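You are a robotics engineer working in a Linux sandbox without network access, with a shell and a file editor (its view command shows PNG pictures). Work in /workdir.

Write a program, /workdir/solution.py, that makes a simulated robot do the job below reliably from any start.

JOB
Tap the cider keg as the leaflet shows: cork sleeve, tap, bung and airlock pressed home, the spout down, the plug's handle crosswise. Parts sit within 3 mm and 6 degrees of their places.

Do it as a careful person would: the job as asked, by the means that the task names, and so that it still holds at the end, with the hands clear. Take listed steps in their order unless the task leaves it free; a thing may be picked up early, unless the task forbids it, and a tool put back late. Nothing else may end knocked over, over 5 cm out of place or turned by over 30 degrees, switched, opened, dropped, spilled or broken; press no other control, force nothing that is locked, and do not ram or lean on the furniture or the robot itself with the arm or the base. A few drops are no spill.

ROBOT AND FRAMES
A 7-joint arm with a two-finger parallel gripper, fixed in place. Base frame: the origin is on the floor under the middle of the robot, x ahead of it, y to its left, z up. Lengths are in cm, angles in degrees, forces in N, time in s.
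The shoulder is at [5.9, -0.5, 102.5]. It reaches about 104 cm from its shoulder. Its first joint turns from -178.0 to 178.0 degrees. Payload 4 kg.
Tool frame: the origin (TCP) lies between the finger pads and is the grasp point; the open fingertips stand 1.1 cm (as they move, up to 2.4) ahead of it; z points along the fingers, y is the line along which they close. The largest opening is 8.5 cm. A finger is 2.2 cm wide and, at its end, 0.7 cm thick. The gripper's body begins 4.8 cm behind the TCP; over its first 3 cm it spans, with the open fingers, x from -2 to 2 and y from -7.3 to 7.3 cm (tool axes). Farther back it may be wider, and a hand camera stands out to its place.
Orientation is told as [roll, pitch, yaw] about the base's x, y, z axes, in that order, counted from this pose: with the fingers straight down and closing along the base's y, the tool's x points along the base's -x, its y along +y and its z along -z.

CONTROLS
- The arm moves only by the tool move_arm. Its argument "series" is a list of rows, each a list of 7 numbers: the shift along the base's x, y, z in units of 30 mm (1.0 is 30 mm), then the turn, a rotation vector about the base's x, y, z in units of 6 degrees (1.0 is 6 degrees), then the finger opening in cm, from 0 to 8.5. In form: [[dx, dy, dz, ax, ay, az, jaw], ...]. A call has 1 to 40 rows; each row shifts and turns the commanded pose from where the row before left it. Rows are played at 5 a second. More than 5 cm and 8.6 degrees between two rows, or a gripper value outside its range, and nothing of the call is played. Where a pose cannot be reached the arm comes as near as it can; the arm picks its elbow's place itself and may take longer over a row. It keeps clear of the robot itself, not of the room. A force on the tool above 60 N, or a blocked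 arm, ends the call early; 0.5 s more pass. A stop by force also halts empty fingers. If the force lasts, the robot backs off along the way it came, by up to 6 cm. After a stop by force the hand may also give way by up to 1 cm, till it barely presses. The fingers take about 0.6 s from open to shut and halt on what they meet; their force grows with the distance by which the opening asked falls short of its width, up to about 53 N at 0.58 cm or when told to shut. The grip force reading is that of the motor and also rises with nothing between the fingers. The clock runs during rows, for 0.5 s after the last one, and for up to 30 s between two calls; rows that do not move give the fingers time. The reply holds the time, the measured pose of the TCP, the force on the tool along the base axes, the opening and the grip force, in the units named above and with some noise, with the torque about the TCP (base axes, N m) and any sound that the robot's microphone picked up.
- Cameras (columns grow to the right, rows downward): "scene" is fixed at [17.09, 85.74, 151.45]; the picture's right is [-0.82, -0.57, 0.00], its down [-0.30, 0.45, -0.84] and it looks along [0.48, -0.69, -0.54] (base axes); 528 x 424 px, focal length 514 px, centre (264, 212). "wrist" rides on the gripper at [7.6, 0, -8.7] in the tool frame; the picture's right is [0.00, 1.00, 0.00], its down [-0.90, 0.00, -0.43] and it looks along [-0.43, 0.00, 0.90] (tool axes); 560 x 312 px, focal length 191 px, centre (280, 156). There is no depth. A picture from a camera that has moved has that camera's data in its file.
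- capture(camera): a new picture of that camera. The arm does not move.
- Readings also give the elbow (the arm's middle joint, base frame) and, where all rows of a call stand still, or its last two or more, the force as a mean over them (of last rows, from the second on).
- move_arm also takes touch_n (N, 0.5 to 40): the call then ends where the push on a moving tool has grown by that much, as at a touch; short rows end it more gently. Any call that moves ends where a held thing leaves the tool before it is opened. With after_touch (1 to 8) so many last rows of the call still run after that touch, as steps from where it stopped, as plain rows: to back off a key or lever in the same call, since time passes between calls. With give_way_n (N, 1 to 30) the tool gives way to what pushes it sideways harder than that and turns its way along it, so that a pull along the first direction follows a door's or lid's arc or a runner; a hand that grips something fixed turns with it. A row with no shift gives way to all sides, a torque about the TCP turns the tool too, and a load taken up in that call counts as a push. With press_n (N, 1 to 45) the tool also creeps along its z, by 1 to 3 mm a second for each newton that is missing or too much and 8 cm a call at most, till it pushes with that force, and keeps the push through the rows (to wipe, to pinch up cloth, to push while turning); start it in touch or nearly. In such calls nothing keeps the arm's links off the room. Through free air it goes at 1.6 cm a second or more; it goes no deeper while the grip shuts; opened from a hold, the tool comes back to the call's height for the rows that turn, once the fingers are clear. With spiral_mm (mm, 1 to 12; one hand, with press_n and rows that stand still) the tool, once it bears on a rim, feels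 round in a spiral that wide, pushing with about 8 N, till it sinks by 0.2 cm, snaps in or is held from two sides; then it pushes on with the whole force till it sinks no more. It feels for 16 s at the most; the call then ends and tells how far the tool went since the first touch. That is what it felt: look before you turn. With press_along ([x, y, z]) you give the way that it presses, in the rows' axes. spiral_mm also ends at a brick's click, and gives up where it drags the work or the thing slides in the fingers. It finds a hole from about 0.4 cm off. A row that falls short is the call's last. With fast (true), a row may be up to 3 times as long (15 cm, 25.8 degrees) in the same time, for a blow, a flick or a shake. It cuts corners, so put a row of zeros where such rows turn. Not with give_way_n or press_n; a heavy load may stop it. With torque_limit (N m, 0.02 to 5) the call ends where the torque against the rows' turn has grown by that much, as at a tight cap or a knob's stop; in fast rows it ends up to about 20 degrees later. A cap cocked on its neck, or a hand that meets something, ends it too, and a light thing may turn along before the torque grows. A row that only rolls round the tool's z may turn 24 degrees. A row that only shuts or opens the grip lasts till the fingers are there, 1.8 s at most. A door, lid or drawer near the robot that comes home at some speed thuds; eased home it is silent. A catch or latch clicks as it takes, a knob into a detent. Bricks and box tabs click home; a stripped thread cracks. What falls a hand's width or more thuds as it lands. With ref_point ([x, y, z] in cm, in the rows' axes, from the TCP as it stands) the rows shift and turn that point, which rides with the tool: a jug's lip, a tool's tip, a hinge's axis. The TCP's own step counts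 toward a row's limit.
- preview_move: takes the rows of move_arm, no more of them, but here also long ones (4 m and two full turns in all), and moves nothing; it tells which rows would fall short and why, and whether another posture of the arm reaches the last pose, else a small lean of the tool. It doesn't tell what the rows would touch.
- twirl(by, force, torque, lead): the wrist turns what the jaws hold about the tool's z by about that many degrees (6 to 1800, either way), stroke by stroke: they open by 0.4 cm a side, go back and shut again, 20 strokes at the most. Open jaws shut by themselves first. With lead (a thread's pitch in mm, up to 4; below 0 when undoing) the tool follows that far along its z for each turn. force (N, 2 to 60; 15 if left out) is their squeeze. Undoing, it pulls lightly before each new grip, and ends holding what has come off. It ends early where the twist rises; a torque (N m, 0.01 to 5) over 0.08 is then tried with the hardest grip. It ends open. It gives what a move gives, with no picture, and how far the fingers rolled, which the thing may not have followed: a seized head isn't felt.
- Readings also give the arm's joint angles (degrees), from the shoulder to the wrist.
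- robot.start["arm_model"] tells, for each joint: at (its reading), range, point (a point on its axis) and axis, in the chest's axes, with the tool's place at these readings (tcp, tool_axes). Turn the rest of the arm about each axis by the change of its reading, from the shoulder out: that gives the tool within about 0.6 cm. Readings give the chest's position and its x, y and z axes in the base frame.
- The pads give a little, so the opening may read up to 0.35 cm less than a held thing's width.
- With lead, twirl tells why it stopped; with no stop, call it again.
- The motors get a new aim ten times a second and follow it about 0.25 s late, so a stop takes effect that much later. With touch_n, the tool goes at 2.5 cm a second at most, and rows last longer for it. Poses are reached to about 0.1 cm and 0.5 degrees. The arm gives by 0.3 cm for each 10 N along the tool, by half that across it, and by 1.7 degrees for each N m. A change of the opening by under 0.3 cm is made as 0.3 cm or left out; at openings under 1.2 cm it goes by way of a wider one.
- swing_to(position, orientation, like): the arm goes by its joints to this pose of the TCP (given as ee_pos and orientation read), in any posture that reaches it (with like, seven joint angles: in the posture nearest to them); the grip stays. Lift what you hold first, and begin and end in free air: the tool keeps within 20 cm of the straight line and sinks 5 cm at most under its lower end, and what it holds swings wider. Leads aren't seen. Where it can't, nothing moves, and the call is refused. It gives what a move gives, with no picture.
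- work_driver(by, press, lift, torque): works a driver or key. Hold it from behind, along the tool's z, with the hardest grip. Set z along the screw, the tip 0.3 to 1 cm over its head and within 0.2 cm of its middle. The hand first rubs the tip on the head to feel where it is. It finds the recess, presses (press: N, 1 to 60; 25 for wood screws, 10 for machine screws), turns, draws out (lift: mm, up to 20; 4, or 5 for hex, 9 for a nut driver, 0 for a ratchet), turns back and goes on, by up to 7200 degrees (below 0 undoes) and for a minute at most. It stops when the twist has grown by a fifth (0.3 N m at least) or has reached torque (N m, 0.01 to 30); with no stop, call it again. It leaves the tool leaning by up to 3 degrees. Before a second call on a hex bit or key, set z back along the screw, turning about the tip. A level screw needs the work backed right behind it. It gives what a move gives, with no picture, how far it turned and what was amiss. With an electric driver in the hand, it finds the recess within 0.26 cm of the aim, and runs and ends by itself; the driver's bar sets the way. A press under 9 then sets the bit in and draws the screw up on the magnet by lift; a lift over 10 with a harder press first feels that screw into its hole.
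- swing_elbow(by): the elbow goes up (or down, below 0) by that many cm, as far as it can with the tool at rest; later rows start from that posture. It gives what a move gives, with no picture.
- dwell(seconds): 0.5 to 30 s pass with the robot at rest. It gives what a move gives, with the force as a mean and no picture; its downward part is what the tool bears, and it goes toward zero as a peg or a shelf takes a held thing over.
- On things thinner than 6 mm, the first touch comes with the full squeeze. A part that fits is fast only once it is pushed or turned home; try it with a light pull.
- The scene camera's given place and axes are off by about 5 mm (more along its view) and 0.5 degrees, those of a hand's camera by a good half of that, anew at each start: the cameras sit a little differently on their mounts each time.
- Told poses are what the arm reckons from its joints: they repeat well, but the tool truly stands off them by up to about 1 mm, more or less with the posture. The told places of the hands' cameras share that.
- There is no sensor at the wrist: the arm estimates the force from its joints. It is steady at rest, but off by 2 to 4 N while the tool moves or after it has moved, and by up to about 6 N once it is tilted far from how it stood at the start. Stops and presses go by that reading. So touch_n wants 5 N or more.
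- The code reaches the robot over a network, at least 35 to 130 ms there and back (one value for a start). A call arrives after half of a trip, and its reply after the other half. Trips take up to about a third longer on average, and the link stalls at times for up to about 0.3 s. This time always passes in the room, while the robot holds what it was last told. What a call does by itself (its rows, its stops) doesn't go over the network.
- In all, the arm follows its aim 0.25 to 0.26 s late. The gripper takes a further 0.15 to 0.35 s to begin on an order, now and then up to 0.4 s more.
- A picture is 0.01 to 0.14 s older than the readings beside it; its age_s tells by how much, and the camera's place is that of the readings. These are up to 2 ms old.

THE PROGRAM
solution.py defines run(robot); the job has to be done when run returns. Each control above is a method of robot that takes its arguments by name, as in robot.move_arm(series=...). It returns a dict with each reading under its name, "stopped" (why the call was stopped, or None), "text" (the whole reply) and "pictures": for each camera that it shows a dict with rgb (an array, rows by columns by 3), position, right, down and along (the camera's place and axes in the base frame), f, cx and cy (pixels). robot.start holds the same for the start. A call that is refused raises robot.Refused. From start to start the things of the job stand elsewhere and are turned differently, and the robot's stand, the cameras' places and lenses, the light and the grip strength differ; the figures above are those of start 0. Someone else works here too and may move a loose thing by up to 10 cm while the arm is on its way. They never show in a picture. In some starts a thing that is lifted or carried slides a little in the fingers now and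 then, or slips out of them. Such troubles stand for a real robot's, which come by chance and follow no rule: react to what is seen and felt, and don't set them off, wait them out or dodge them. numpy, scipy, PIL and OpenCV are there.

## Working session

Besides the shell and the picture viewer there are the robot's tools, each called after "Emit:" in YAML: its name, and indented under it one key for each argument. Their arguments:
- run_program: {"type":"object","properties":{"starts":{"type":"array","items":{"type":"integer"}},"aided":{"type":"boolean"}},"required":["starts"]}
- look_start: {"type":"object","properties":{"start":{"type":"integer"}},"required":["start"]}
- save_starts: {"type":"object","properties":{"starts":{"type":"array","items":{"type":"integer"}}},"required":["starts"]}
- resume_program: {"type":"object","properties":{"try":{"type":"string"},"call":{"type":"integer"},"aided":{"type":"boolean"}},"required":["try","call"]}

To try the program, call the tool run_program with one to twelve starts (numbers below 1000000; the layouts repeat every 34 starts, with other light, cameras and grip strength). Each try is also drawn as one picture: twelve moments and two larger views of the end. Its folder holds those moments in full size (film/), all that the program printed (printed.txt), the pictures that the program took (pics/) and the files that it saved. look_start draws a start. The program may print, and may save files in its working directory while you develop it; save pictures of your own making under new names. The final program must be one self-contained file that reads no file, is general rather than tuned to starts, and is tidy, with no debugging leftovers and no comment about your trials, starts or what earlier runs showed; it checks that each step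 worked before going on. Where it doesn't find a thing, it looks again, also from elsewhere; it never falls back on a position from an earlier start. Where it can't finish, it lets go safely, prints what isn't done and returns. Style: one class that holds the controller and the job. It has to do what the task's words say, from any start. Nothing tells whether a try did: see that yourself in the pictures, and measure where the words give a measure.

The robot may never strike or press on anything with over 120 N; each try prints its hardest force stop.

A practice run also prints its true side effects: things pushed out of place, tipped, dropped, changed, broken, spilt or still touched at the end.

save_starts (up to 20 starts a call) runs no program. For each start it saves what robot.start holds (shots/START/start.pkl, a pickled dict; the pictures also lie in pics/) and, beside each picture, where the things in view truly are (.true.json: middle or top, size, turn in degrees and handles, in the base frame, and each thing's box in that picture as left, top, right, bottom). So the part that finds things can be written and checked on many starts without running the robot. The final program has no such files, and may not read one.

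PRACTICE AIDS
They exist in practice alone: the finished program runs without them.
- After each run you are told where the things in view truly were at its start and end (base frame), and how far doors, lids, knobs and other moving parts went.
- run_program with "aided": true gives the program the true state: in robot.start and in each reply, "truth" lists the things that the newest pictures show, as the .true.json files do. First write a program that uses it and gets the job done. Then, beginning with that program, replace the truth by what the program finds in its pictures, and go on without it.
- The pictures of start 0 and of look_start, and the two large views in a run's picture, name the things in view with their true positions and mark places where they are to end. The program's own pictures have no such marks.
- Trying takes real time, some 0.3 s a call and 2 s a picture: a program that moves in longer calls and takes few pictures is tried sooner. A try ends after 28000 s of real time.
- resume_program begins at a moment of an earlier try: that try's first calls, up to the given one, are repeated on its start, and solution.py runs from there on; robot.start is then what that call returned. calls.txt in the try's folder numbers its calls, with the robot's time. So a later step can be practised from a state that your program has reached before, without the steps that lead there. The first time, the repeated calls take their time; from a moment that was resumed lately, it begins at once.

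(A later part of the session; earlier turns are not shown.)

Emit:
run_program:
  starts: [34,35,36,37,38,39,40,41,42,43,44,45]
  aided: true

```text
start 34: the program ran to its end; ended at 32 s after 18 calls; force stops 0; side effects: none; picture: runs/010_start34/film.png
truly, at the start (base frame, cm): tap plug middle [67.9, 18.7, 76.5], turned 30.0 degrees; cork sleeve middle [51.5, 25.6, 76.4], turned -90.0 degrees; wooden tap middle [52.3, 15.6, 78.1], turned -90.0 degrees; wooden bung middle [58.7, 37.9, 75.7], turned -142.0 degrees; white airlock middle [66.3, 11.9, 75.6], turned -178.0 degrees
truly, at the end (base frame, cm): tap plug middle [67.9, 18.7, 76.5], turned 30.0 degrees; wooden tap middle [52.3, 15.6, 78.1], turned -90.0 degrees; wooden bung middle [58.7, 37.9, 75.7], turned -142.0 degrees; white airlock middle [66.3, 11.9, 75.6], turned -178.0 degrees; fittings board middle [53.8, 19.6, 75.7], turned -90.0 degrees
keg [69.11 -1.13 74.  ] 0.715188497871709
board [53.37 20.52 74.  ] 0.7029431805361148
leaflet [82.82 38.67 74.  ] 0.5758032790001701
look [50.13 29.47 93.56] [ 0.22 -0.27 -0.94] [ 45.   36.1  -0.6  80.1  22.5  67.4 123.3] 2.9
look [61.65 18.73 94.29] [-0.15  0.05 -0.99] [16.6 49.1  1.9 50.4 -6.4 88.4 44.3] 4.0
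look [50.73  9.39 93.66] [ 0.11  0.33 -0.94] [ -0.4  22.3   1.2 104.4 -26.4  50.  -43.8] 5.2
look [56.15  1.68 99.66] [ 0.44 -0.26 -0.86] [  12.3   15.5   -3.   106.8 -144.7  -40.5  -68.8] 8.7

start 35: the program ran to its end; ended at 28 s after 19 calls; force stops 0; side effects: none; picture: runs/010_start35/film.png
truly, at the start (base frame, cm): tap plug middle [41.5, 23.9, 75.0], turned 2.0 degrees; cork sleeve middle [35.3, 45.4, 76.4], turned -96.0 degrees; wooden tap middle [35.1, 35.4, 78.1], turned -96.0 degrees; wooden bung middle [51.3, 44.9, 75.7], turned 152.0 degrees; white airlock middle [33.9, 54.1, 75.6], turned 172.0 degrees; fittings board middle [37.0, 39.2, 75.7], turned -96.0 degrees
truly, at the end (base frame, cm): tap plug middle [41.5, 23.9, 75.0], turned 2.0 degrees; cork sleeve middle [35.3, 45.4, 76.4], turned -96.0 degrees; wooden tap middle [35.1, 35.4, 78.1], turned -96.0 degrees; wooden bung middle [51.3, 44.9, 75.7], turned 152.0 degrees; white airlock middle [33.9, 54.1, 75.6], turned 172.0 degrees; fittings board middle [37.0, 39.2, 75.7], turned -96.0 degrees
keg [49.8 12.6 74. ] 0.7024949226699533
board [37.23 39.11 74.  ] 0.7025659201666713
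leaflet [68.82 54.38 74.  ] 0.5487166022439655
look [33.06 43.11 93.97] [ 0.3  -0.   -0.95] [ 69.   27.9   2.2  93.1  18.9  53.7 102.3] 3.0
look [46.04 38.11 94.35] [-0.16 -0.04 -0.99] [40.5 44.  -1.4 60.4 -3.2 83.8 48. ] 3.4
look [36.9  27.35 93.67] [-0.06  0.34 -0.94] [ 26.8  17.4   0.  112.1 -26.8  47.8 -40.9] 5.0
look [36.85 15.43 99.66] [ 0.44 -0.25 -0.86] [ 47.9   4.6  -5.8 120.6  37.6  57.3  74.5] 7.4

start 36: the program ran to its end; ended at 34 s after 22 calls; force stops 0; side effects: none; picture: runs/010_start36/film.png
truly, at the start (base frame, cm): tap plug middle [57.7, 40.9, 76.5], turned 80.0 degrees; cork sleeve middle [33.4, 55.7, 76.4], turned -86.0 degrees; wooden tap middle [34.9, 45.8, 78.1], turned -86.0 degrees; wooden bung middle [52.6, 52.7, 75.7], turned 2.0 degrees; white airlock middle [38.6, 38.2, 75.6], turned 3.0 degrees
truly, at the end (base frame, cm): tap plug middle [57.7, 40.9, 76.5], turned 80.0 degrees; cork sleeve middle [33.4, 55.7, 76.4], turned -86.0 degrees; wooden tap middle [34.9, 45.8, 78.1], turned -86.0 degrees; wooden bung middle [52.6, 52.7, 75.7], turned 2.0 degrees; white airlock middle [38.6, 38.2, 75.6], turned 3.0 degrees; fittings board middle [36.1, 49.9, 75.7], turned -86.0 degrees
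keg [50.16 21.86 74.  ] 0.7197669657428614
board [36.47 48.77 74.  ] 0.6825423055499262
leaflet [66.31 41.94 74.  ] 0.5737038131916161
look [31.62 52.74 93.96] [ 0.3   0.   -0.95] [71.5 38.4 -2.3 74.1 20.5 63.7 98.4] 7.0
look [45.33 48.83 94.29] [-0.16 -0.04 -0.99] [48.4 57.2 -0.3 33.7 -4.8 96.8 40.1] 4.5
look [37.18 36.97 93.65] [-0.06  0.34 -0.94] [ 38.4  23.6  -0.1 102.1 -24.5  47.1 -54.5] 5.9
look [35.43 22.58 99.15] [ 0.52 -0.17 -0.84] [ 61.7   8.   -2.7 119.4  41.5  55.6  33.2] 5.9

start 37: the program ran to its end; ended at 32 s after 19 calls; force stops 0; side effects: none; picture: runs/010_start37/film.png
truly, at the start (base frame, cm): tap plug middle [37.6, 47.4, 76.5], turned 129.0 degrees; cork sleeve middle [40.2, 37.5, 76.4], turned -87.0 degrees; wooden tap middle [41.5, 27.5, 78.1], turned -87.0 degrees; wooden bung middle [46.3, 49.6, 75.7], turned 109.0 degrees; white airlock middle [54.5, 24.0, 75.6], turned -20.0 degrees
truly, at the end (base frame, cm): tap plug middle [37.6, 47.4, 76.5], turned 129.0 degrees; cork sleeve middle [40.2, 37.5, 76.4], turned -87.0 degrees; wooden tap middle [41.5, 27.5, 78.1], turned -87.0 degrees; wooden bung middle [46.3, 49.6, 75.7], turned 109.0 degrees; white airlock middle [54.5, 24.0, 75.6], turned -20.0 degrees; fittings board middle [42.8, 31.6, 75.7], turned -87.0 degrees
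keg [55.48  7.19 74.  ] 0.7517720644924497
board [43.66 31.09 74.  ] 0.6920866128699532
leaflet [70.47 30.05 74.  ] 0.5988456403562266
look [39.54 37.33 93.97] [ 0.27 -0.15 -0.95] [73.5 31.7 23.1 88.7  6.8 59.9 92.7] 4.3
look [51.92 29.58 94.34] [-0.15  0.04 -0.99] [28.4 41.6 -1.2 65.1 -5.9 79.8 31. ] 3.6
look [41.23 19.93 93.62] [ 0.12  0.33 -0.94] [ 18.5  13.1   1.7 118.4 -26.8  39.2 -59.1] 5.0
look [42.52  9.9  99.64] [ 0.44 -0.25 -0.86] [  31.7    4.7   -6.4  120.5 -141.   -49.5  -92.7] 8.2

start 38: the program ran to its end; ended at 37 s after 22 calls; force stops 0; side effects: none; picture: runs/010_start38/film.png
truly, at the start (base frame, cm): tap plug middle [40.4, 29.1, 76.5], turned 51.0 degrees; cork sleeve middle [52.9, 51.7, 76.4], turned -67.0 degrees; wooden tap middle [57.4, 42.7, 78.1], turned -67.0 degrees; wooden bung middle [46.6, 42.6, 75.7], turned -126.0 degrees; white airlock middle [46.6, 47.3, 75.6], turned -104.0 degrees
truly, at the end (base frame, cm): tap plug middle [40.4, 29.1, 76.5], turned 51.0 degrees; cork sleeve middle [52.9, 51.7, 76.4], turned -67.0 degrees; wooden tap middle [57.4, 42.7, 78.1], turned -67.0 degrees; wooden bung middle [46.6, 42.6, 75.7], turned -126.0 degrees; white airlock middle [46.6, 47.3, 75.6], turned -104.0 degrees; fittings board middle [57.3, 47.0, 75.7], turned -67.0 degrees
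keg [60.49 18.1  74.  ] 0.7139944361315833
board [58.16 47.24 74.  ] 0.6529989898705683
leaflet [79.78 56.35 74.  ] 0.5614567169637391
look [50.81 51.24 93.54] [ 0.34 -0.06 -0.94] [56.8 50.8 -0.8 51.1 20.4 71.4 59. ] 4.9
look [62.32 45.71 94.18] [ 0.04  0.16 -0.99] [36.  62.3 -2.5 23.  -3.6 87.4 22.6] 2.5
look [57.82 36.56 93.71] [ 0.11  0.33 -0.94] [ 28.8  38.5   0.5  75.3 -17.8  52.1 -81.2] 4.7
look [47.56 20.89 99.68] [ 0.44 -0.26 -0.86] [  44.9   18.2   -1.3  102.9 -143.   -56.8  -96.1] 9.9

start 39: the program ran to its end; ended at 31 s after 21 calls; force stops 0; side effects: none; picture: runs/010_start39/film.png
truly, at the start (base frame, cm): tap plug middle [49.4, 47.4, 76.5], turned 7.0 degrees; cork sleeve middle [35.0, 61.2, 76.4], turned -97.0 degrees; wooden tap middle [34.6, 51.2, 78.1], turned -97.0 degrees; wooden bung middle [25.7, 63.8, 75.8], turned 67.0 degrees; white airlock middle [44.8, 72.5, 75.6], turned 166.0 degrees
truly, at the end (base frame, cm): tap plug middle [49.4, 47.4, 76.5], turned 7.0 degrees; cork sleeve middle [35.0, 61.2, 76.4], turned -97.0 degrees; wooden tap middle [34.6, 51.2, 78.1], turned -97.0 degrees; wooden bung middle [25.7, 63.8, 75.8], turned 67.0 degrees; white airlock middle [44.8, 72.5, 75.6], turned 166.0 degrees; fittings board middle [36.5, 55.0, 75.7], turned -97.0 degrees; leaflet middle [70.9, 50.8, 87.3], turned -79.0 degrees
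keg [49.79 28.19 74.  ] 0.7396756521293095
board [37.05 55.26 74.  ] 0.6773639875073587
leaflet [62.11 49.34 74.  ] 0.6187508895651985
look [33.05 59.23 94.  ] [ 0.3   0.   -0.95] [ 73.   47.8  -0.7  55.4  18.2  72.4 101.7] 4.8
look [43.25 54.83 94.55] [-0.04 -0.07 -1.  ] [ 56.1  63.2   1.3  19.6  -0.8 101.8   4.5] 5.8
look [36.63 43.48 93.67] [-0.06  0.34 -0.94] [ 44.9  28.   -0.2  94.7 -22.8  47.6 -62.6] 4.8
look [35.05 28.92 99.17] [ 0.52 -0.16 -0.84] [ 65.7  14.7  -3.8 110.2  39.9  59.9  31.5] 6.4

start 40: the program ran to its end; ended at 28 s after 20 calls; force stops 0; side effects: none; picture: runs/010_start40/film.png
truly, at the start (base frame, cm): tap plug middle [28.5, 33.3, 76.5], turned -107.0 degrees; cork sleeve middle [37.4, 41.4, 76.4], turned -39.0 degrees; wooden tap middle [45.7, 35.7, 78.1], turned -39.0 degrees; wooden bung middle [39.2, 53.9, 75.7], turned -141.0 degrees; white airlock middle [57.9, 38.1, 75.6], turned 170.0 degrees
truly, at the end (base frame, cm): tap plug middle [28.5, 33.3, 76.5], turned -107.0 degrees; cork sleeve middle [37.4, 41.4, 76.4], turned -39.0 degrees; wooden tap middle [45.7, 35.7, 78.1], turned -39.0 degrees; wooden bung middle [39.2, 53.9, 75.7], turned -141.0 degrees; white airlock middle [57.9, 38.1, 75.6], turned 170.0 degrees; fittings board middle [43.6, 39.4, 75.7], turned -39.0 degrees
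keg [65.53 26.24 74.  ] 0.6883771103048473
board [44.41 39.12 74.  ] 0.7100576520318815
leaflet [50.91 63.53 74.  ] 0.529769557897605
look [36.75 41.57 93.99] [ 0.3  -0.   -0.95] [ 64.2  28.    2.3  92.9  18.4  52.2 107.2] 4.1
look [51.02 43.4  94.36] [-0.16 -0.04 -0.99] [42.  57.2  1.5 33.5 -5.6 97.4 47.7] 4.1
look [51.4  31.44 94.06] [-0.15  0.26 -0.95] [ 25.2  38.3   0.8  74.  -19.3  70.3 -77.5] 7.2
look [54.89 17.72 99.65] [ 0.44  0.26 -0.86] [  50.    16.6   44.1  109.8  -40.1   35.  -131. ] 4.6

start 41: the program ran to its end; ended at 28 s after 19 calls; force stops 0; side effects: none; picture: runs/010_start41/film.png
truly, at the start (base frame, cm): tap plug middle [44.1, 26.5, 75.5], turned 88.0 degrees; cork sleeve middle [35.9, 46.9, 76.4], turned -96.0 degrees; wooden tap middle [35.6, 36.8, 78.1], turned -96.0 degrees; wooden bung middle [50.0, 35.6, 75.7], turned 14.0 degrees; white airlock middle [28.8, 48.4, 75.8], turned -165.0 degrees; fittings board middle [37.5, 40.7, 75.7], turned -96.0 degrees
truly, at the end (base frame, cm): tap plug middle [44.1, 26.5, 75.5], turned 88.0 degrees; cork sleeve middle [35.9, 46.9, 76.4], turned -96.0 degrees; wooden tap middle [35.6, 36.8, 78.1], turned -96.0 degrees; wooden bung middle [50.0, 35.6, 75.7], turned 14.0 degrees; white airlock middle [28.8, 48.4, 75.8], turned -165.0 degrees; fittings board middle [37.5, 40.7, 75.7], turned -96.0 degrees
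keg [49.83 12.83 74.  ] 0.7097888489976463
board [37.86 40.47 74.  ] 0.6799658082331284
leaflet [65.1  36.29 74.  ] 0.5489298579608195
look [33.69 44.47 93.94] [ 0.3  -0.   -0.95] [ 65.5  29.9  -3.   89.8  21.8  55.8 100.4] 4.0
look [46.73 39.5  94.36] [-0.16 -0.04 -0.99] [42.2 46.1  1.4 56.3 -5.3 85.8 48.5] 3.2
look [37.59 28.64 93.63] [-0.06  0.34 -0.94] [ 29.4  18.7   1.5 110.1 -27.   48.  -42.1] 4.5
look [36.86 15.66 99.64] [ 0.44 -0.25 -0.86] [ 47.    4.8  -7.1 120.4  37.8  57.4  74.5] 5.2

start 42: the program ran to its end; ended at 32 s after 20 calls; force stops 0; side effects: none; picture: runs/010_start42/film.png
truly, at the start (base frame, cm): tap plug middle [26.8, 36.4, 76.5], turned 94.0 degrees; cork sleeve middle [36.5, 38.2, 76.4], turned -88.0 degrees; wooden tap middle [37.6, 28.2, 78.1], turned -88.0 degrees; wooden bung middle [35.6, 43.9, 75.7], turned 140.0 degrees; white airlock middle [53.1, 32.1, 75.6], turned 30.0 degrees
truly, at the end (base frame, cm): tap plug middle [26.8, 36.4, 76.5], turned 94.0 degrees; cork sleeve middle [36.5, 38.2, 76.4], turned -88.0 degrees; wooden tap middle [37.6, 28.2, 78.1], turned -88.0 degrees; wooden bung middle [35.6, 43.9, 75.7], turned 140.0 degrees; white airlock middle [53.1, 32.1, 75.6], turned 30.0 degrees; fittings board middle [39.0, 32.3, 75.7], turned -88.0 degrees
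keg [49.51  8.77 74.  ] 0.7224690085926722
board [39.21 32.83 74.  ] 0.6007609486579895
leaflet [69.65 48.3  74.  ] 0.5342333492382552
look [35.14 39.11 93.99] [ 0.26 -0.15 -0.95] [64.  30.3 -0.2 89.  19.8 63.6 76.5] 3.9
look [48.13 32.58 94.33] [-0.16 -0.03 -0.99] [35.  41.3 -1.  65.7 -3.1 81.5 54. ] 2.1
look [41.67 22.9  94.05] [-0.15  0.26 -0.95] [ 20.2  23.6   0.2 100.2 -19.9  60.8 -69.5] 5.4
look [36.57 11.6  99.64] [ 0.44 -0.25 -0.86] [  39.5    0.5   -9.3  125.  -142.2  -54.4 -101.3] 8.1

start 43: the program ran to its end; ended at 32 s after 19 calls; force stops 0; side effects: none; picture: runs/010_start43/film.png
truly, at the start (base frame, cm): tap plug middle [68.5, 26.3, 76.5], turned 158.0 degrees; cork sleeve middle [47.7, 38.7, 76.4], turned -93.0 degrees; wooden tap middle [48.0, 28.6, 78.1], turned -93.0 degrees; wooden bung middle [39.7, 41.9, 75.7], turned -156.0 degrees; white airlock middle [36.5, 28.9, 75.6], turned 176.0 degrees
truly, at the end (base frame, cm): tap plug middle [68.5, 26.3, 76.5], turned 158.0 degrees; cork sleeve middle [47.7, 38.7, 76.4], turned -93.0 degrees; wooden tap middle [48.0, 28.6, 78.1], turned -93.0 degrees; wooden bung middle [39.7, 41.9, 75.7], turned -156.0 degrees; white airlock middle [36.5, 28.9, 75.6], turned 176.0 degrees; fittings board middle [49.7, 32.6, 75.7], turned -93.0 degrees
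keg [61.13  8.28 74.  ] 0.7583105549821114
board [51.26 32.94 74.  ] 0.6808318596356993
leaflet [81.25 41.07 74.  ] 0.4704088192351543
look [47.57 39.21 93.97] [ 0.26 -0.15 -0.95] [51.9 38.5 -1.1 73.8 19.7 66.8 89.6] 3.8
look [59.55 30.85 94.25] [-0.16  0.05 -0.99] [26.9 54.   1.  40.5 -7.2 92.5 32.8] 3.4
look [48.28 21.74 93.62] [ 0.11  0.33 -0.94] [ 17.   21.4   0.5 105.7 -24.2  43.3 -62.2] 5.1
look [48.18 11.02 99.65] [ 0.44 -0.26 -0.86] [  30.2   11.3   -4.   112.6 -141.1  -48.7  -88.3] 9.1

start 44: the program ran to its end; ended at 24 s after 17 calls; force stops 0; side effects: none; picture: runs/010_start44/film.png
truly, at the start (base frame, cm): tap plug middle [36.5, 29.8, 76.5], turned 88.0 degrees; cork sleeve middle [40.8, 18.2, 76.4], turned -45.0 degrees; wooden tap middle [48.4, 11.7, 78.1], turned -45.0 degrees; wooden bung middle [64.4, 15.1, 75.7], turned 57.0 degrees; white airlock middle [58.8, 18.4, 75.6], turned -158.0 degrees; fittings board middle [46.7, 15.6, 75.7], turned -45.0 degrees
truly, at the end (base frame, cm): tap plug middle [36.5, 29.8, 76.5], turned 88.0 degrees; cork sleeve middle [40.8, 18.2, 76.4], turned -45.0 degrees; wooden tap middle [48.4, 11.7, 78.1], turned -45.0 degrees; wooden bung middle [64.4, 15.1, 75.7], turned 57.0 degrees; white airlock middle [58.8, 18.4, 75.6], turned -158.0 degrees; fittings board middle [46.7, 15.6, 75.7], turned -45.0 degrees
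keg [72.53  4.24 74.  ] 0.7167790018312343
board [47.23 14.66 74.  ] 0.697240801409204
leaflet [64.5 44.9 74. ] 0.553643228065583
look [40.45 19.77 93.97] [ 0.26 -0.15 -0.95] [ 79.8  19.2  47.7 114.1   2.7  45.  113.6] 4.6
look [53.76 17.12 94.29] [-0.15  0.04 -0.99] [ 27.8  37.8  20.2  74.2 -16.5  78.7  52.9] 4.2
look [46.79  3.57 92.63] [ 0.2   0.4  -0.89] [-14.5  18.5   0.1 116.2 -37.6  46.    8.1] 3.4
look [60.16 -2.23 99.14] [ 0.52  0.17 -0.84] [ -9.3  17.6   2.3 106.1 -32.3  30.9 -86.9] 5.5

start 45: the program ran to its end; ended at 38 s after 22 calls; force stops 0; side effects: none; picture: runs/010_start45/film.png
truly, at the start (base frame, cm): tap plug middle [26.9, 49.8, 76.5], turned -18.0 degrees; cork sleeve middle [38.6, 42.1, 76.4], turned -82.0 degrees; wooden tap middle [40.8, 32.3, 78.1], turned -82.0 degrees; wooden bung middle [43.4, 52.4, 75.7], turned 130.0 degrees; white airlock middle [52.5, 31.8, 75.6], turned -177.0 degrees; fittings board middle [41.8, 36.5, 75.7], turned -82.0 degrees
truly, at the end (base frame, cm): tap plug middle [26.9, 49.8, 76.5], turned -18.0 degrees; cork sleeve middle [38.6, 42.1, 76.4], turned -82.0 degrees; wooden tap middle [40.8, 32.3, 78.1], turned -82.0 degrees; wooden bung middle [43.4, 52.4, 75.7], turned 130.0 degrees; white airlock middle [52.5, 31.8, 75.6], turned -177.0 degrees; fittings board middle [41.8, 36.5, 75.7], turned -82.0 degrees
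keg [49.99 11.9  74.  ] 0.7336633703018205
board [42.36 35.6  74.  ] 0.6653086996995485
leaflet [66.84 57.86 74.  ] 0.6313863167086163
look [38.68 44.5  93.64] [ 0.23 -0.27 -0.94] [ 64.1  43.6   0.4  65.6  18.8  79.9 109.4] 3.9
look [51.16 36.06 94.36] [-0.15 -0.04 -0.99] [37.4 48.   2.  52.3 -4.9 88.  53.6] 3.3
look [45.46 25.72 94.01] [-0.15  0.26 -0.95] [ 21.9  29.    0.3  91.2 -19.5  64.  -72.4] 5.8
look [37.02 14.8  99.66] [ 0.44 -0.25 -0.86] [  49.7    4.    -2.8  121.3 -142.5  -56.5 -104. ] 9.0
```

```bash
cd /workdir && ls && ls src runs && wc -l src/* && cat src/a_geometry.py
```

```text
P.pkl
P2.pkl
P3.pkl
base.py
crop.py
dbg_rec.py
fitdev.py
pics
runs
shapes.py
shots
solution.py
src
start0
t1.py
t2.py
t3.py
t4.py
t5.py
util.py
runs:
002_start1
004_start0
005_start0
006_start0
007_start0
008_start0
009_start34
009_start35
009_start38
010_start34
010_start35
010_start36
010_start37
010_start38
010_start39
010_start40
010_start41
010_start42
010_start43
010_start44
010_start45

src:
a_geometry.py
b_vision.py
c_arm.py
e_class.py
  256 src/a_geometry.py
  241 src/b_vision.py
  117 src/c_arm.py
  155 src/e_class.py
  769 total
"""Taps the cider keg: cork sleeve, tap, plug, bung and airlock, in the leaflet's order.

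Lengths are in cm, forces in N and angles in radians unless said otherwise. A pose is a 4 x 4 matrix.
A part's own frame has its origin at the shoulder that seats, with z pointing out of the hole.
"""
from functools import lru_cache
from itertools import product
from types import SimpleNamespace as Record

import cv2
import numpy as np
from scipy.spatial import ConvexHull
from scipy.spatial.transform import Rotation

X, Y, Z = np.eye(3)
DEG = np.pi / 180
TABLE = 74.0
FINGERS_DOWN = np.diag([-1.0, 1.0, -1.0])
WIDE_OPEN = 8.5
MAST = np.array([-6.0, 18.0])


# ---------------------------------------------------------------- poses

def norm(v):
    return np.linalg.norm(v, axis=-1)


def unit(v):
    return v / np.maximum(norm(v), 1e-9)[..., None]


def pose(turn=np.eye(3), at=(0, 0, 0)):
    turn, at = np.asarray(turn, float), np.asarray(at, float)
    out = np.zeros(np.broadcast_shapes(turn.shape[:-2], at.shape[:-1]) + (4, 4))
    out[..., :3, :3], out[..., :3, 3], out[..., 3, 3] = turn, at, 1
    return out


def shift(by):
    return pose(at=by)


def spin(axis, angle):
    vectors = np.asarray(angle, float)[..., None] * axis
    turns = Rotation.from_rotvec(vectors.reshape(-1, 3)).as_matrix()
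    return pose(turns.reshape(vectors.shape + (3,)))


def facing(z, y):
    """The turn that has this z axis, and its y axis as near to the given one as can be."""
    x = unit(np.cross(y, z))
    z = np.broadcast_to(unit(np.asarray(z, float)), x.shape)
    return pose(np.stack([x, np.cross(z, x), z], -1))


def twist(step):
    return pose(Rotation.from_rotvec(step[3:]).as_matrix(), step[:3])


def inverse(T):
    return np.linalg.inv(T)


def apply(T, points):
    return np.asarray(points, float) @ np.swapaxes(T[..., :3, :3], -1, -2) + (
        T[:3, 3] if T.ndim == 2 else T[..., None, :3, 3])


def turn_between(start, goal):
    return Rotation.from_matrix(goal[..., :3, :3] @ np.swapaxes(start[..., :3, :3], -1, -2)).as_rotvec()


def circle(count):
    return np.arange(count) * 2 * np.pi / count


def heading(angle):
    return np.stack([np.cos(angle), np.sin(angle), np.zeros_like(angle)], -1)


def grid(*axes):
    return np.stack(np.meshgrid(*axes, indexing="ij"), -1).reshape(-1, len(axes)).astype(float)


# ---------------------------------------------------------------- shapes

def box(x, y, z):
    return grid(x, y, z)


def lathe(*profile, sides=24):
    """Corners of a body of revolution about z, from (radius, height) pairs."""
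    return np.vstack([radius * heading(circle(sides)) + height * Z for radius, height in profile])


def solid(*corners, colour=None):
    """The convex hull of the corners, with its planes and the two planes that meet in each edge."""
    corners = np.vstack(corners)
    hull = ConvexHull(corners)
    face, side = np.nonzero(hull.neighbors > np.arange(len(hull.neighbors))[:, None])
    left, right = hull.equations[face], hull.equations[hull.neighbors[face, side]]
    bend = (left[:, :3] * right[:, :3]).sum(1)
    real = bend < 0.99999
    ends = np.stack([hull.simplices[face, (side + 1) % 3], hull.simplices[face, (side + 2) % 3]], 1)
    return Record(corners=corners[hull.vertices], faces=corners[hull.simplices], edges=corners[ends[real]],
                  left=left[real], right=right[real], sharp=bend[real] < 0.4,
                  planes=np.unique(hull.equations.round(5), axis=0), colour=colour)


def skin(body, pitch):
    """Points all over a solid's surface, about a pitch apart; corners and edges come first."""
    count = int(np.ptp(body.corners, axis=0).max() / pitch * 2) + 2
    shares = grid(*[np.linspace(0, 1, count)] * 2)
    shares = np.column_stack([shares, 1 - shares.sum(1)])[shares.sum(1) <= 1]
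    along = np.linspace(0, 1, count)[:, None, None]
    points = np.vstack([body.corners, *(along * body.edges[:, 0] + (1 - along) * body.edges[:, 1]),
                        *(shares @ body.faces)])
    return points[np.unique(np.round(points / pitch), axis=0, return_index=True)[1]]


def ring(place, radius, radial=False):
    """A circle marked on a surface: its line segments and the surface's normal at each."""
    out = heading(circle(32)) @ place[:3, :3].T
    points = place[:3, 3] + radius * out
    return np.stack([points, np.roll(points, -1, 0)], 1), out if radial else np.tile(place[:3, 2], (32, 1))


def model(solids, marks=(), bulk=None, spots=(), **more):
    """Solids, marks and printed spots are what a camera sees of a thing; the hand keeps clear of its bulk."""
    corners = np.vstack([body.corners for body in solids])
    middle = (corners.min(0) + corners.max(0)) / 2
    bulk = bulk or solids
    pitch = max(0.5, norm(corners - middle).max() / 8)
    return Record(solids=solids, marks=marks, bulk=bulk, painted=[*solids, *spots], corners=corners, middle=middle,
                  radius=norm(corners - middle).max(), skin=np.vstack([skin(body, pitch) for body in bulk]), **more)


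def keg_model():
    """The keg on its cradle: origin on the table under the bung hole, x from the tap's head to the back."""
    def girth(x):
        return 8.32 - 1.31 * (x / 11) ** 2

    def staves(xs, sides):
        return apply(axis, lathe(*[(girth(x), x) for x in xs], sides=sides))

    axis = shift(13.5 * Z) @ facing(X, Z)
    cradle = [solid(box((x - 1.05, x + 1.05), (-7.96, 7.96), (0,)), box((x - 1.05, x + 1.05), (-6.27, 6.27), (8,)))
              for x in (-5, 5)]
    feet = [solid(box((x - 1.15, x + 1.15), (-9.95, 9.95), (0, 0.2))) for x in (-5, 5)]
    rim = lathe((6.2, -11), (7.05, -11), (6.2, -10), (7.25, -10), sides=16).reshape(4, 16, 3)
    chime = [solid(apply(axis, rim[:, [k - 1, k]].reshape(-1, 3))) for k in range(16)]
    marks = [ring(axis @ shift(side * x * Z), girth(x) + 0.05, radial=True)
             for x in (4.19, 5.81, 8.98, 10.61) for side in (-1, 1)]
    marks += [ring(TAP_HOLE, 1.17), ring(TAP_HOLE, 1.79), ring(shift(21.72 * Z), 1.47)]
    return model([solid(staves(np.linspace(-11, 11, 11), 48), colour="wood")] + cradle + feet, marks,
                 [solid(staves((-10.4, -7, -3, 0, 3, 7, 11), 20))] + chime + cradle + feet)


def board_model():
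    """The board that the tap and the sleeve lie on: origin on the table, x towards its rail."""
    blocks = [((-8, 8), (-10, 10), (0, 0.8)), ((3.17, 8), (-10, 10), (0, 3.38)),
              ((-4.29, -1.19), (-5.27, -2.73), (0.8, 3.2))]
    holes = [ring(shift((5.57, y, 3.38)), radius) for y, radius in ((-7, 0.63), (0, 1.52), (7, 0.52))]
    return model([solid(box(*block), colour="blue") for block in blocks], holes)


def leaflet_model():
    """The leaflet on its stand: origin on the table under the middle of its lower edge, x to its back."""
    slope = shift(0.2 * Z) @ spin(Y, -62 * DEG)
    sheet = apply(slope, box((0, 30.3), (-21, 21), (-0.3, 0)))
    drawings = [solid(apply(slope, lathe((size, 0), (size, 0.1), sides=8) + (x, y, 0)), colour="walnut")
                for x, y, size in ((20.5, 15.3, 4.3), (6.5, -5, 4.3), (8, -15.3, 3.3))]
    return model([solid(sheet, colour="paper")], bulk=[solid(sheet, box((0, 20), (-21, 21), (0,)))], spots=drawings)


def tap_solids():
    bends = ((0, 5.81, 0), (0, 6.97, 10), (-0.48, 7.5, 50), (-1.2, 7.73, 82), (-2.3, 7.97, 90))
    discs = [apply(shift((0, y, z)) @ spin(X, angle * DEG), lathe((0.79, 0), sides=16)) for y, z, angle in bends]
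    pieces = [lathe((0.53, -2.6), (0.73, -2.3), (0.73, 0)), lathe((1.16, 0), (1.26, 0.3), (1.11, 1.05)),
              lathe((1.14, 1.05), (1.14, 2.2)), box((-1.31, 1.31), (-1.4, 1.4), (2.2, 5.8))]
    return [solid(piece, colour="wood") for piece in pieces + [np.vstack(discs[k:k + 2]) for k in range(4)]]


def plug_solids():
    handle = np.vstack([box((-1.72, 1.72), (-0.54, 0.54), (0.86, 2.34)), box((-1.95, 1.95), (-0.31, 0.31), (0.86, 2.34)),
                        box((-1.72, 1.72), (-0.31, 0.31), (0.63, 2.57))])
    pieces = [lathe((0.38, -2.53), (0.53, -2.23), (0.53, 0)), lathe((0.91, 0), (0.91, 0.37)),
              lathe((0.6, 0.37), (0.6, 0.63)), handle]
    return [solid(piece, colour="walnut") for piece in pieces]


def stopper(nose, head, bore, **more):
    """A stepped stopper with a bore; nose and head are each (radius, length, chamfer)."""
    (r0, l0, c0), (r1, l1, c1) = nose, head
    solids = [solid(lathe((r0 - c0, -l0), (r0, c0 - l0), (r0, 0), sides=32), colour="wood"),
              solid(lathe((r1, 0), (r1, l1 - c1), (r1 - c1, l1), sides=32), colour="wood")]
    marks = [ring(shift(l1 * Z), bore), ring(shift(-l0 * Z) @ spin(X, np.pi), bore)]
    return model(solids, marks, nose=l0, back=l1, holds=[(None, 2 * r1, 0.0, l1 - c1)], **more)


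def airlock_solids():
    white = [lathe((0.38, -1.96), (0.53, -1.56), (0.53, 0)), lathe((0.9, 0), (0.9, 0.42)),
             lathe((0.9, 0.42), (1.64, 1.05), (1.64, 4.42), sides=32)]
    cap = lathe((1.67, 4.42), (1.67, 5.29), (1.52, 5.44), sides=32)
    return [solid(piece, colour="white") for piece in white] + [solid(cap, colour="red")]


# A part goes into its host at "seat", given in the host's frame; "rolls" are its right turns about its own
# axis (None: any). "nose" is the length that goes in and "back" the height of the face that can be pressed.
# Each of its "holds" is (the roll of the closing line or None for any, width, from height, to height).
TAP_HOLE = shift((-10.4, 0, 10)) @ facing(-X, Z)
PLUG_HOLE = shift((0, 1.4, 4.0)) @ facing(Y, Z)
MODELS = {
    "keg": keg_model(),
    "board": board_model(),
    "leaflet": leaflet_model(),
    "sleeve": stopper((1.21, 1.8, 0.12), (1.61, 2.0, 0.1), 0.69, host="keg", seat=TAP_HOLE, rolls=None),
    "tap": model(tap_solids(), [ring(PLUG_HOLE, 0.6)], host="sleeve", seat=shift(2.0 * Z), rolls=(0,),
                 nose=2.6, back=5.8, holds=[(0, 2.62, 2.2, 5.8), (np.pi / 2, 2.8, 2.2, 5.8)]),
    "plug": model(plug_solids(), host="tap", seat=PLUG_HOLE, rolls=(0, np.pi), nose=2.53, back=2.57,
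                  holds=[(0, 3.95, 0.86, 2.34), (np.pi / 2, 1.08, 0.86, 2.34)]),
    "bung": stopper((1.45, 1.6, 0.19), (2.0, 1.8, 0.17), 0.48, host="keg", seat=shift(21.8 * Z), rolls=None),
    "airlock": model(airlock_solids(), host="bung", seat=shift(1.8 * Z), rolls=None, nose=1.96, back=5.44,
                     holds=[(None, 3.3, 1.05, 5.3)]),
}
FIXTURES = ("keg", "board", "leaflet")
PARTS = ("sleeve", "tap", "plug", "bung", "airlock")


def fingertip(jaw):
    """How far ahead of the TCP the fingertips stand at this opening."""
    return np.sqrt(5.75 ** 2 - (jaw / 2 - 0.57) ** 2) - 3.33


def finger_solids(jaw):
    tip, half, knuckle = fingertip(jaw), jaw / 2, 6.2 + 0.08 * jaw
    pieces = [
        [box((-1.1, 1.1), (half, half + 0.75), (tip - 3.8, tip))],
        [box((-0.8, 0.8), (half + 0.5, half + 1.25), (tip - 1.9,)),
         box((-1.4, 1.4), (half + 0.2, half + 3.1), (tip - 5.7, tip - 4.6))],
        [box((-1.95, 1.95), (half + 0.1, half + 1.4), (tip - 5.1, tip - 3.9)), box((-1.95, 1.95), (0.7, 2), (-8.4, -7.2))],
        [box((-1.4, 1.4), (half + 1.8, half + 3.1), (tip - 5.7, tip - 4.6)),
         box((-1.4, 1.4), (knuckle - 1.5, knuckle), (tip - 10.2 + 0.14 * (WIDE_OPEN - jaw), tip - 8.2)),
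         box((-1.4, 1.4), (3,), (-9.2,))],
    ]
    return [solid(np.vstack(piece) * (1, side, 1)) for piece in pieces for side in (-1, 1)]


CAMERA = shift((7.6, 0, -8.7)) @ spin(Y, -25.4 * DEG) @ spin(Z, np.pi / 2)
PALM = solid(box((-2.2, 2.2), (-3.2, 3.2), (-6.1,)), lathe((3.9, -9), (4.0, -14), sides=12))
WRIST = [solid(lathe((4.4, -13), (4.7, -31), sides=12)),
         solid(apply(CAMERA, box((-2.3, 2.3), (-1.7, 1.7), (-2.7, 0.2)))),
         solid(box((3,), (-1.2, 1.2), (-13.5, -11.5)), box((8.5,), (-1.2, 1.2), (-11.5, -10))),
         solid(box((3, 7.5), (-4.7, 4.7), (-17.5, -13.8))),
         solid(box((-5.7, -3), (-1.5, 1.5), (-13, -8.5)))]
```

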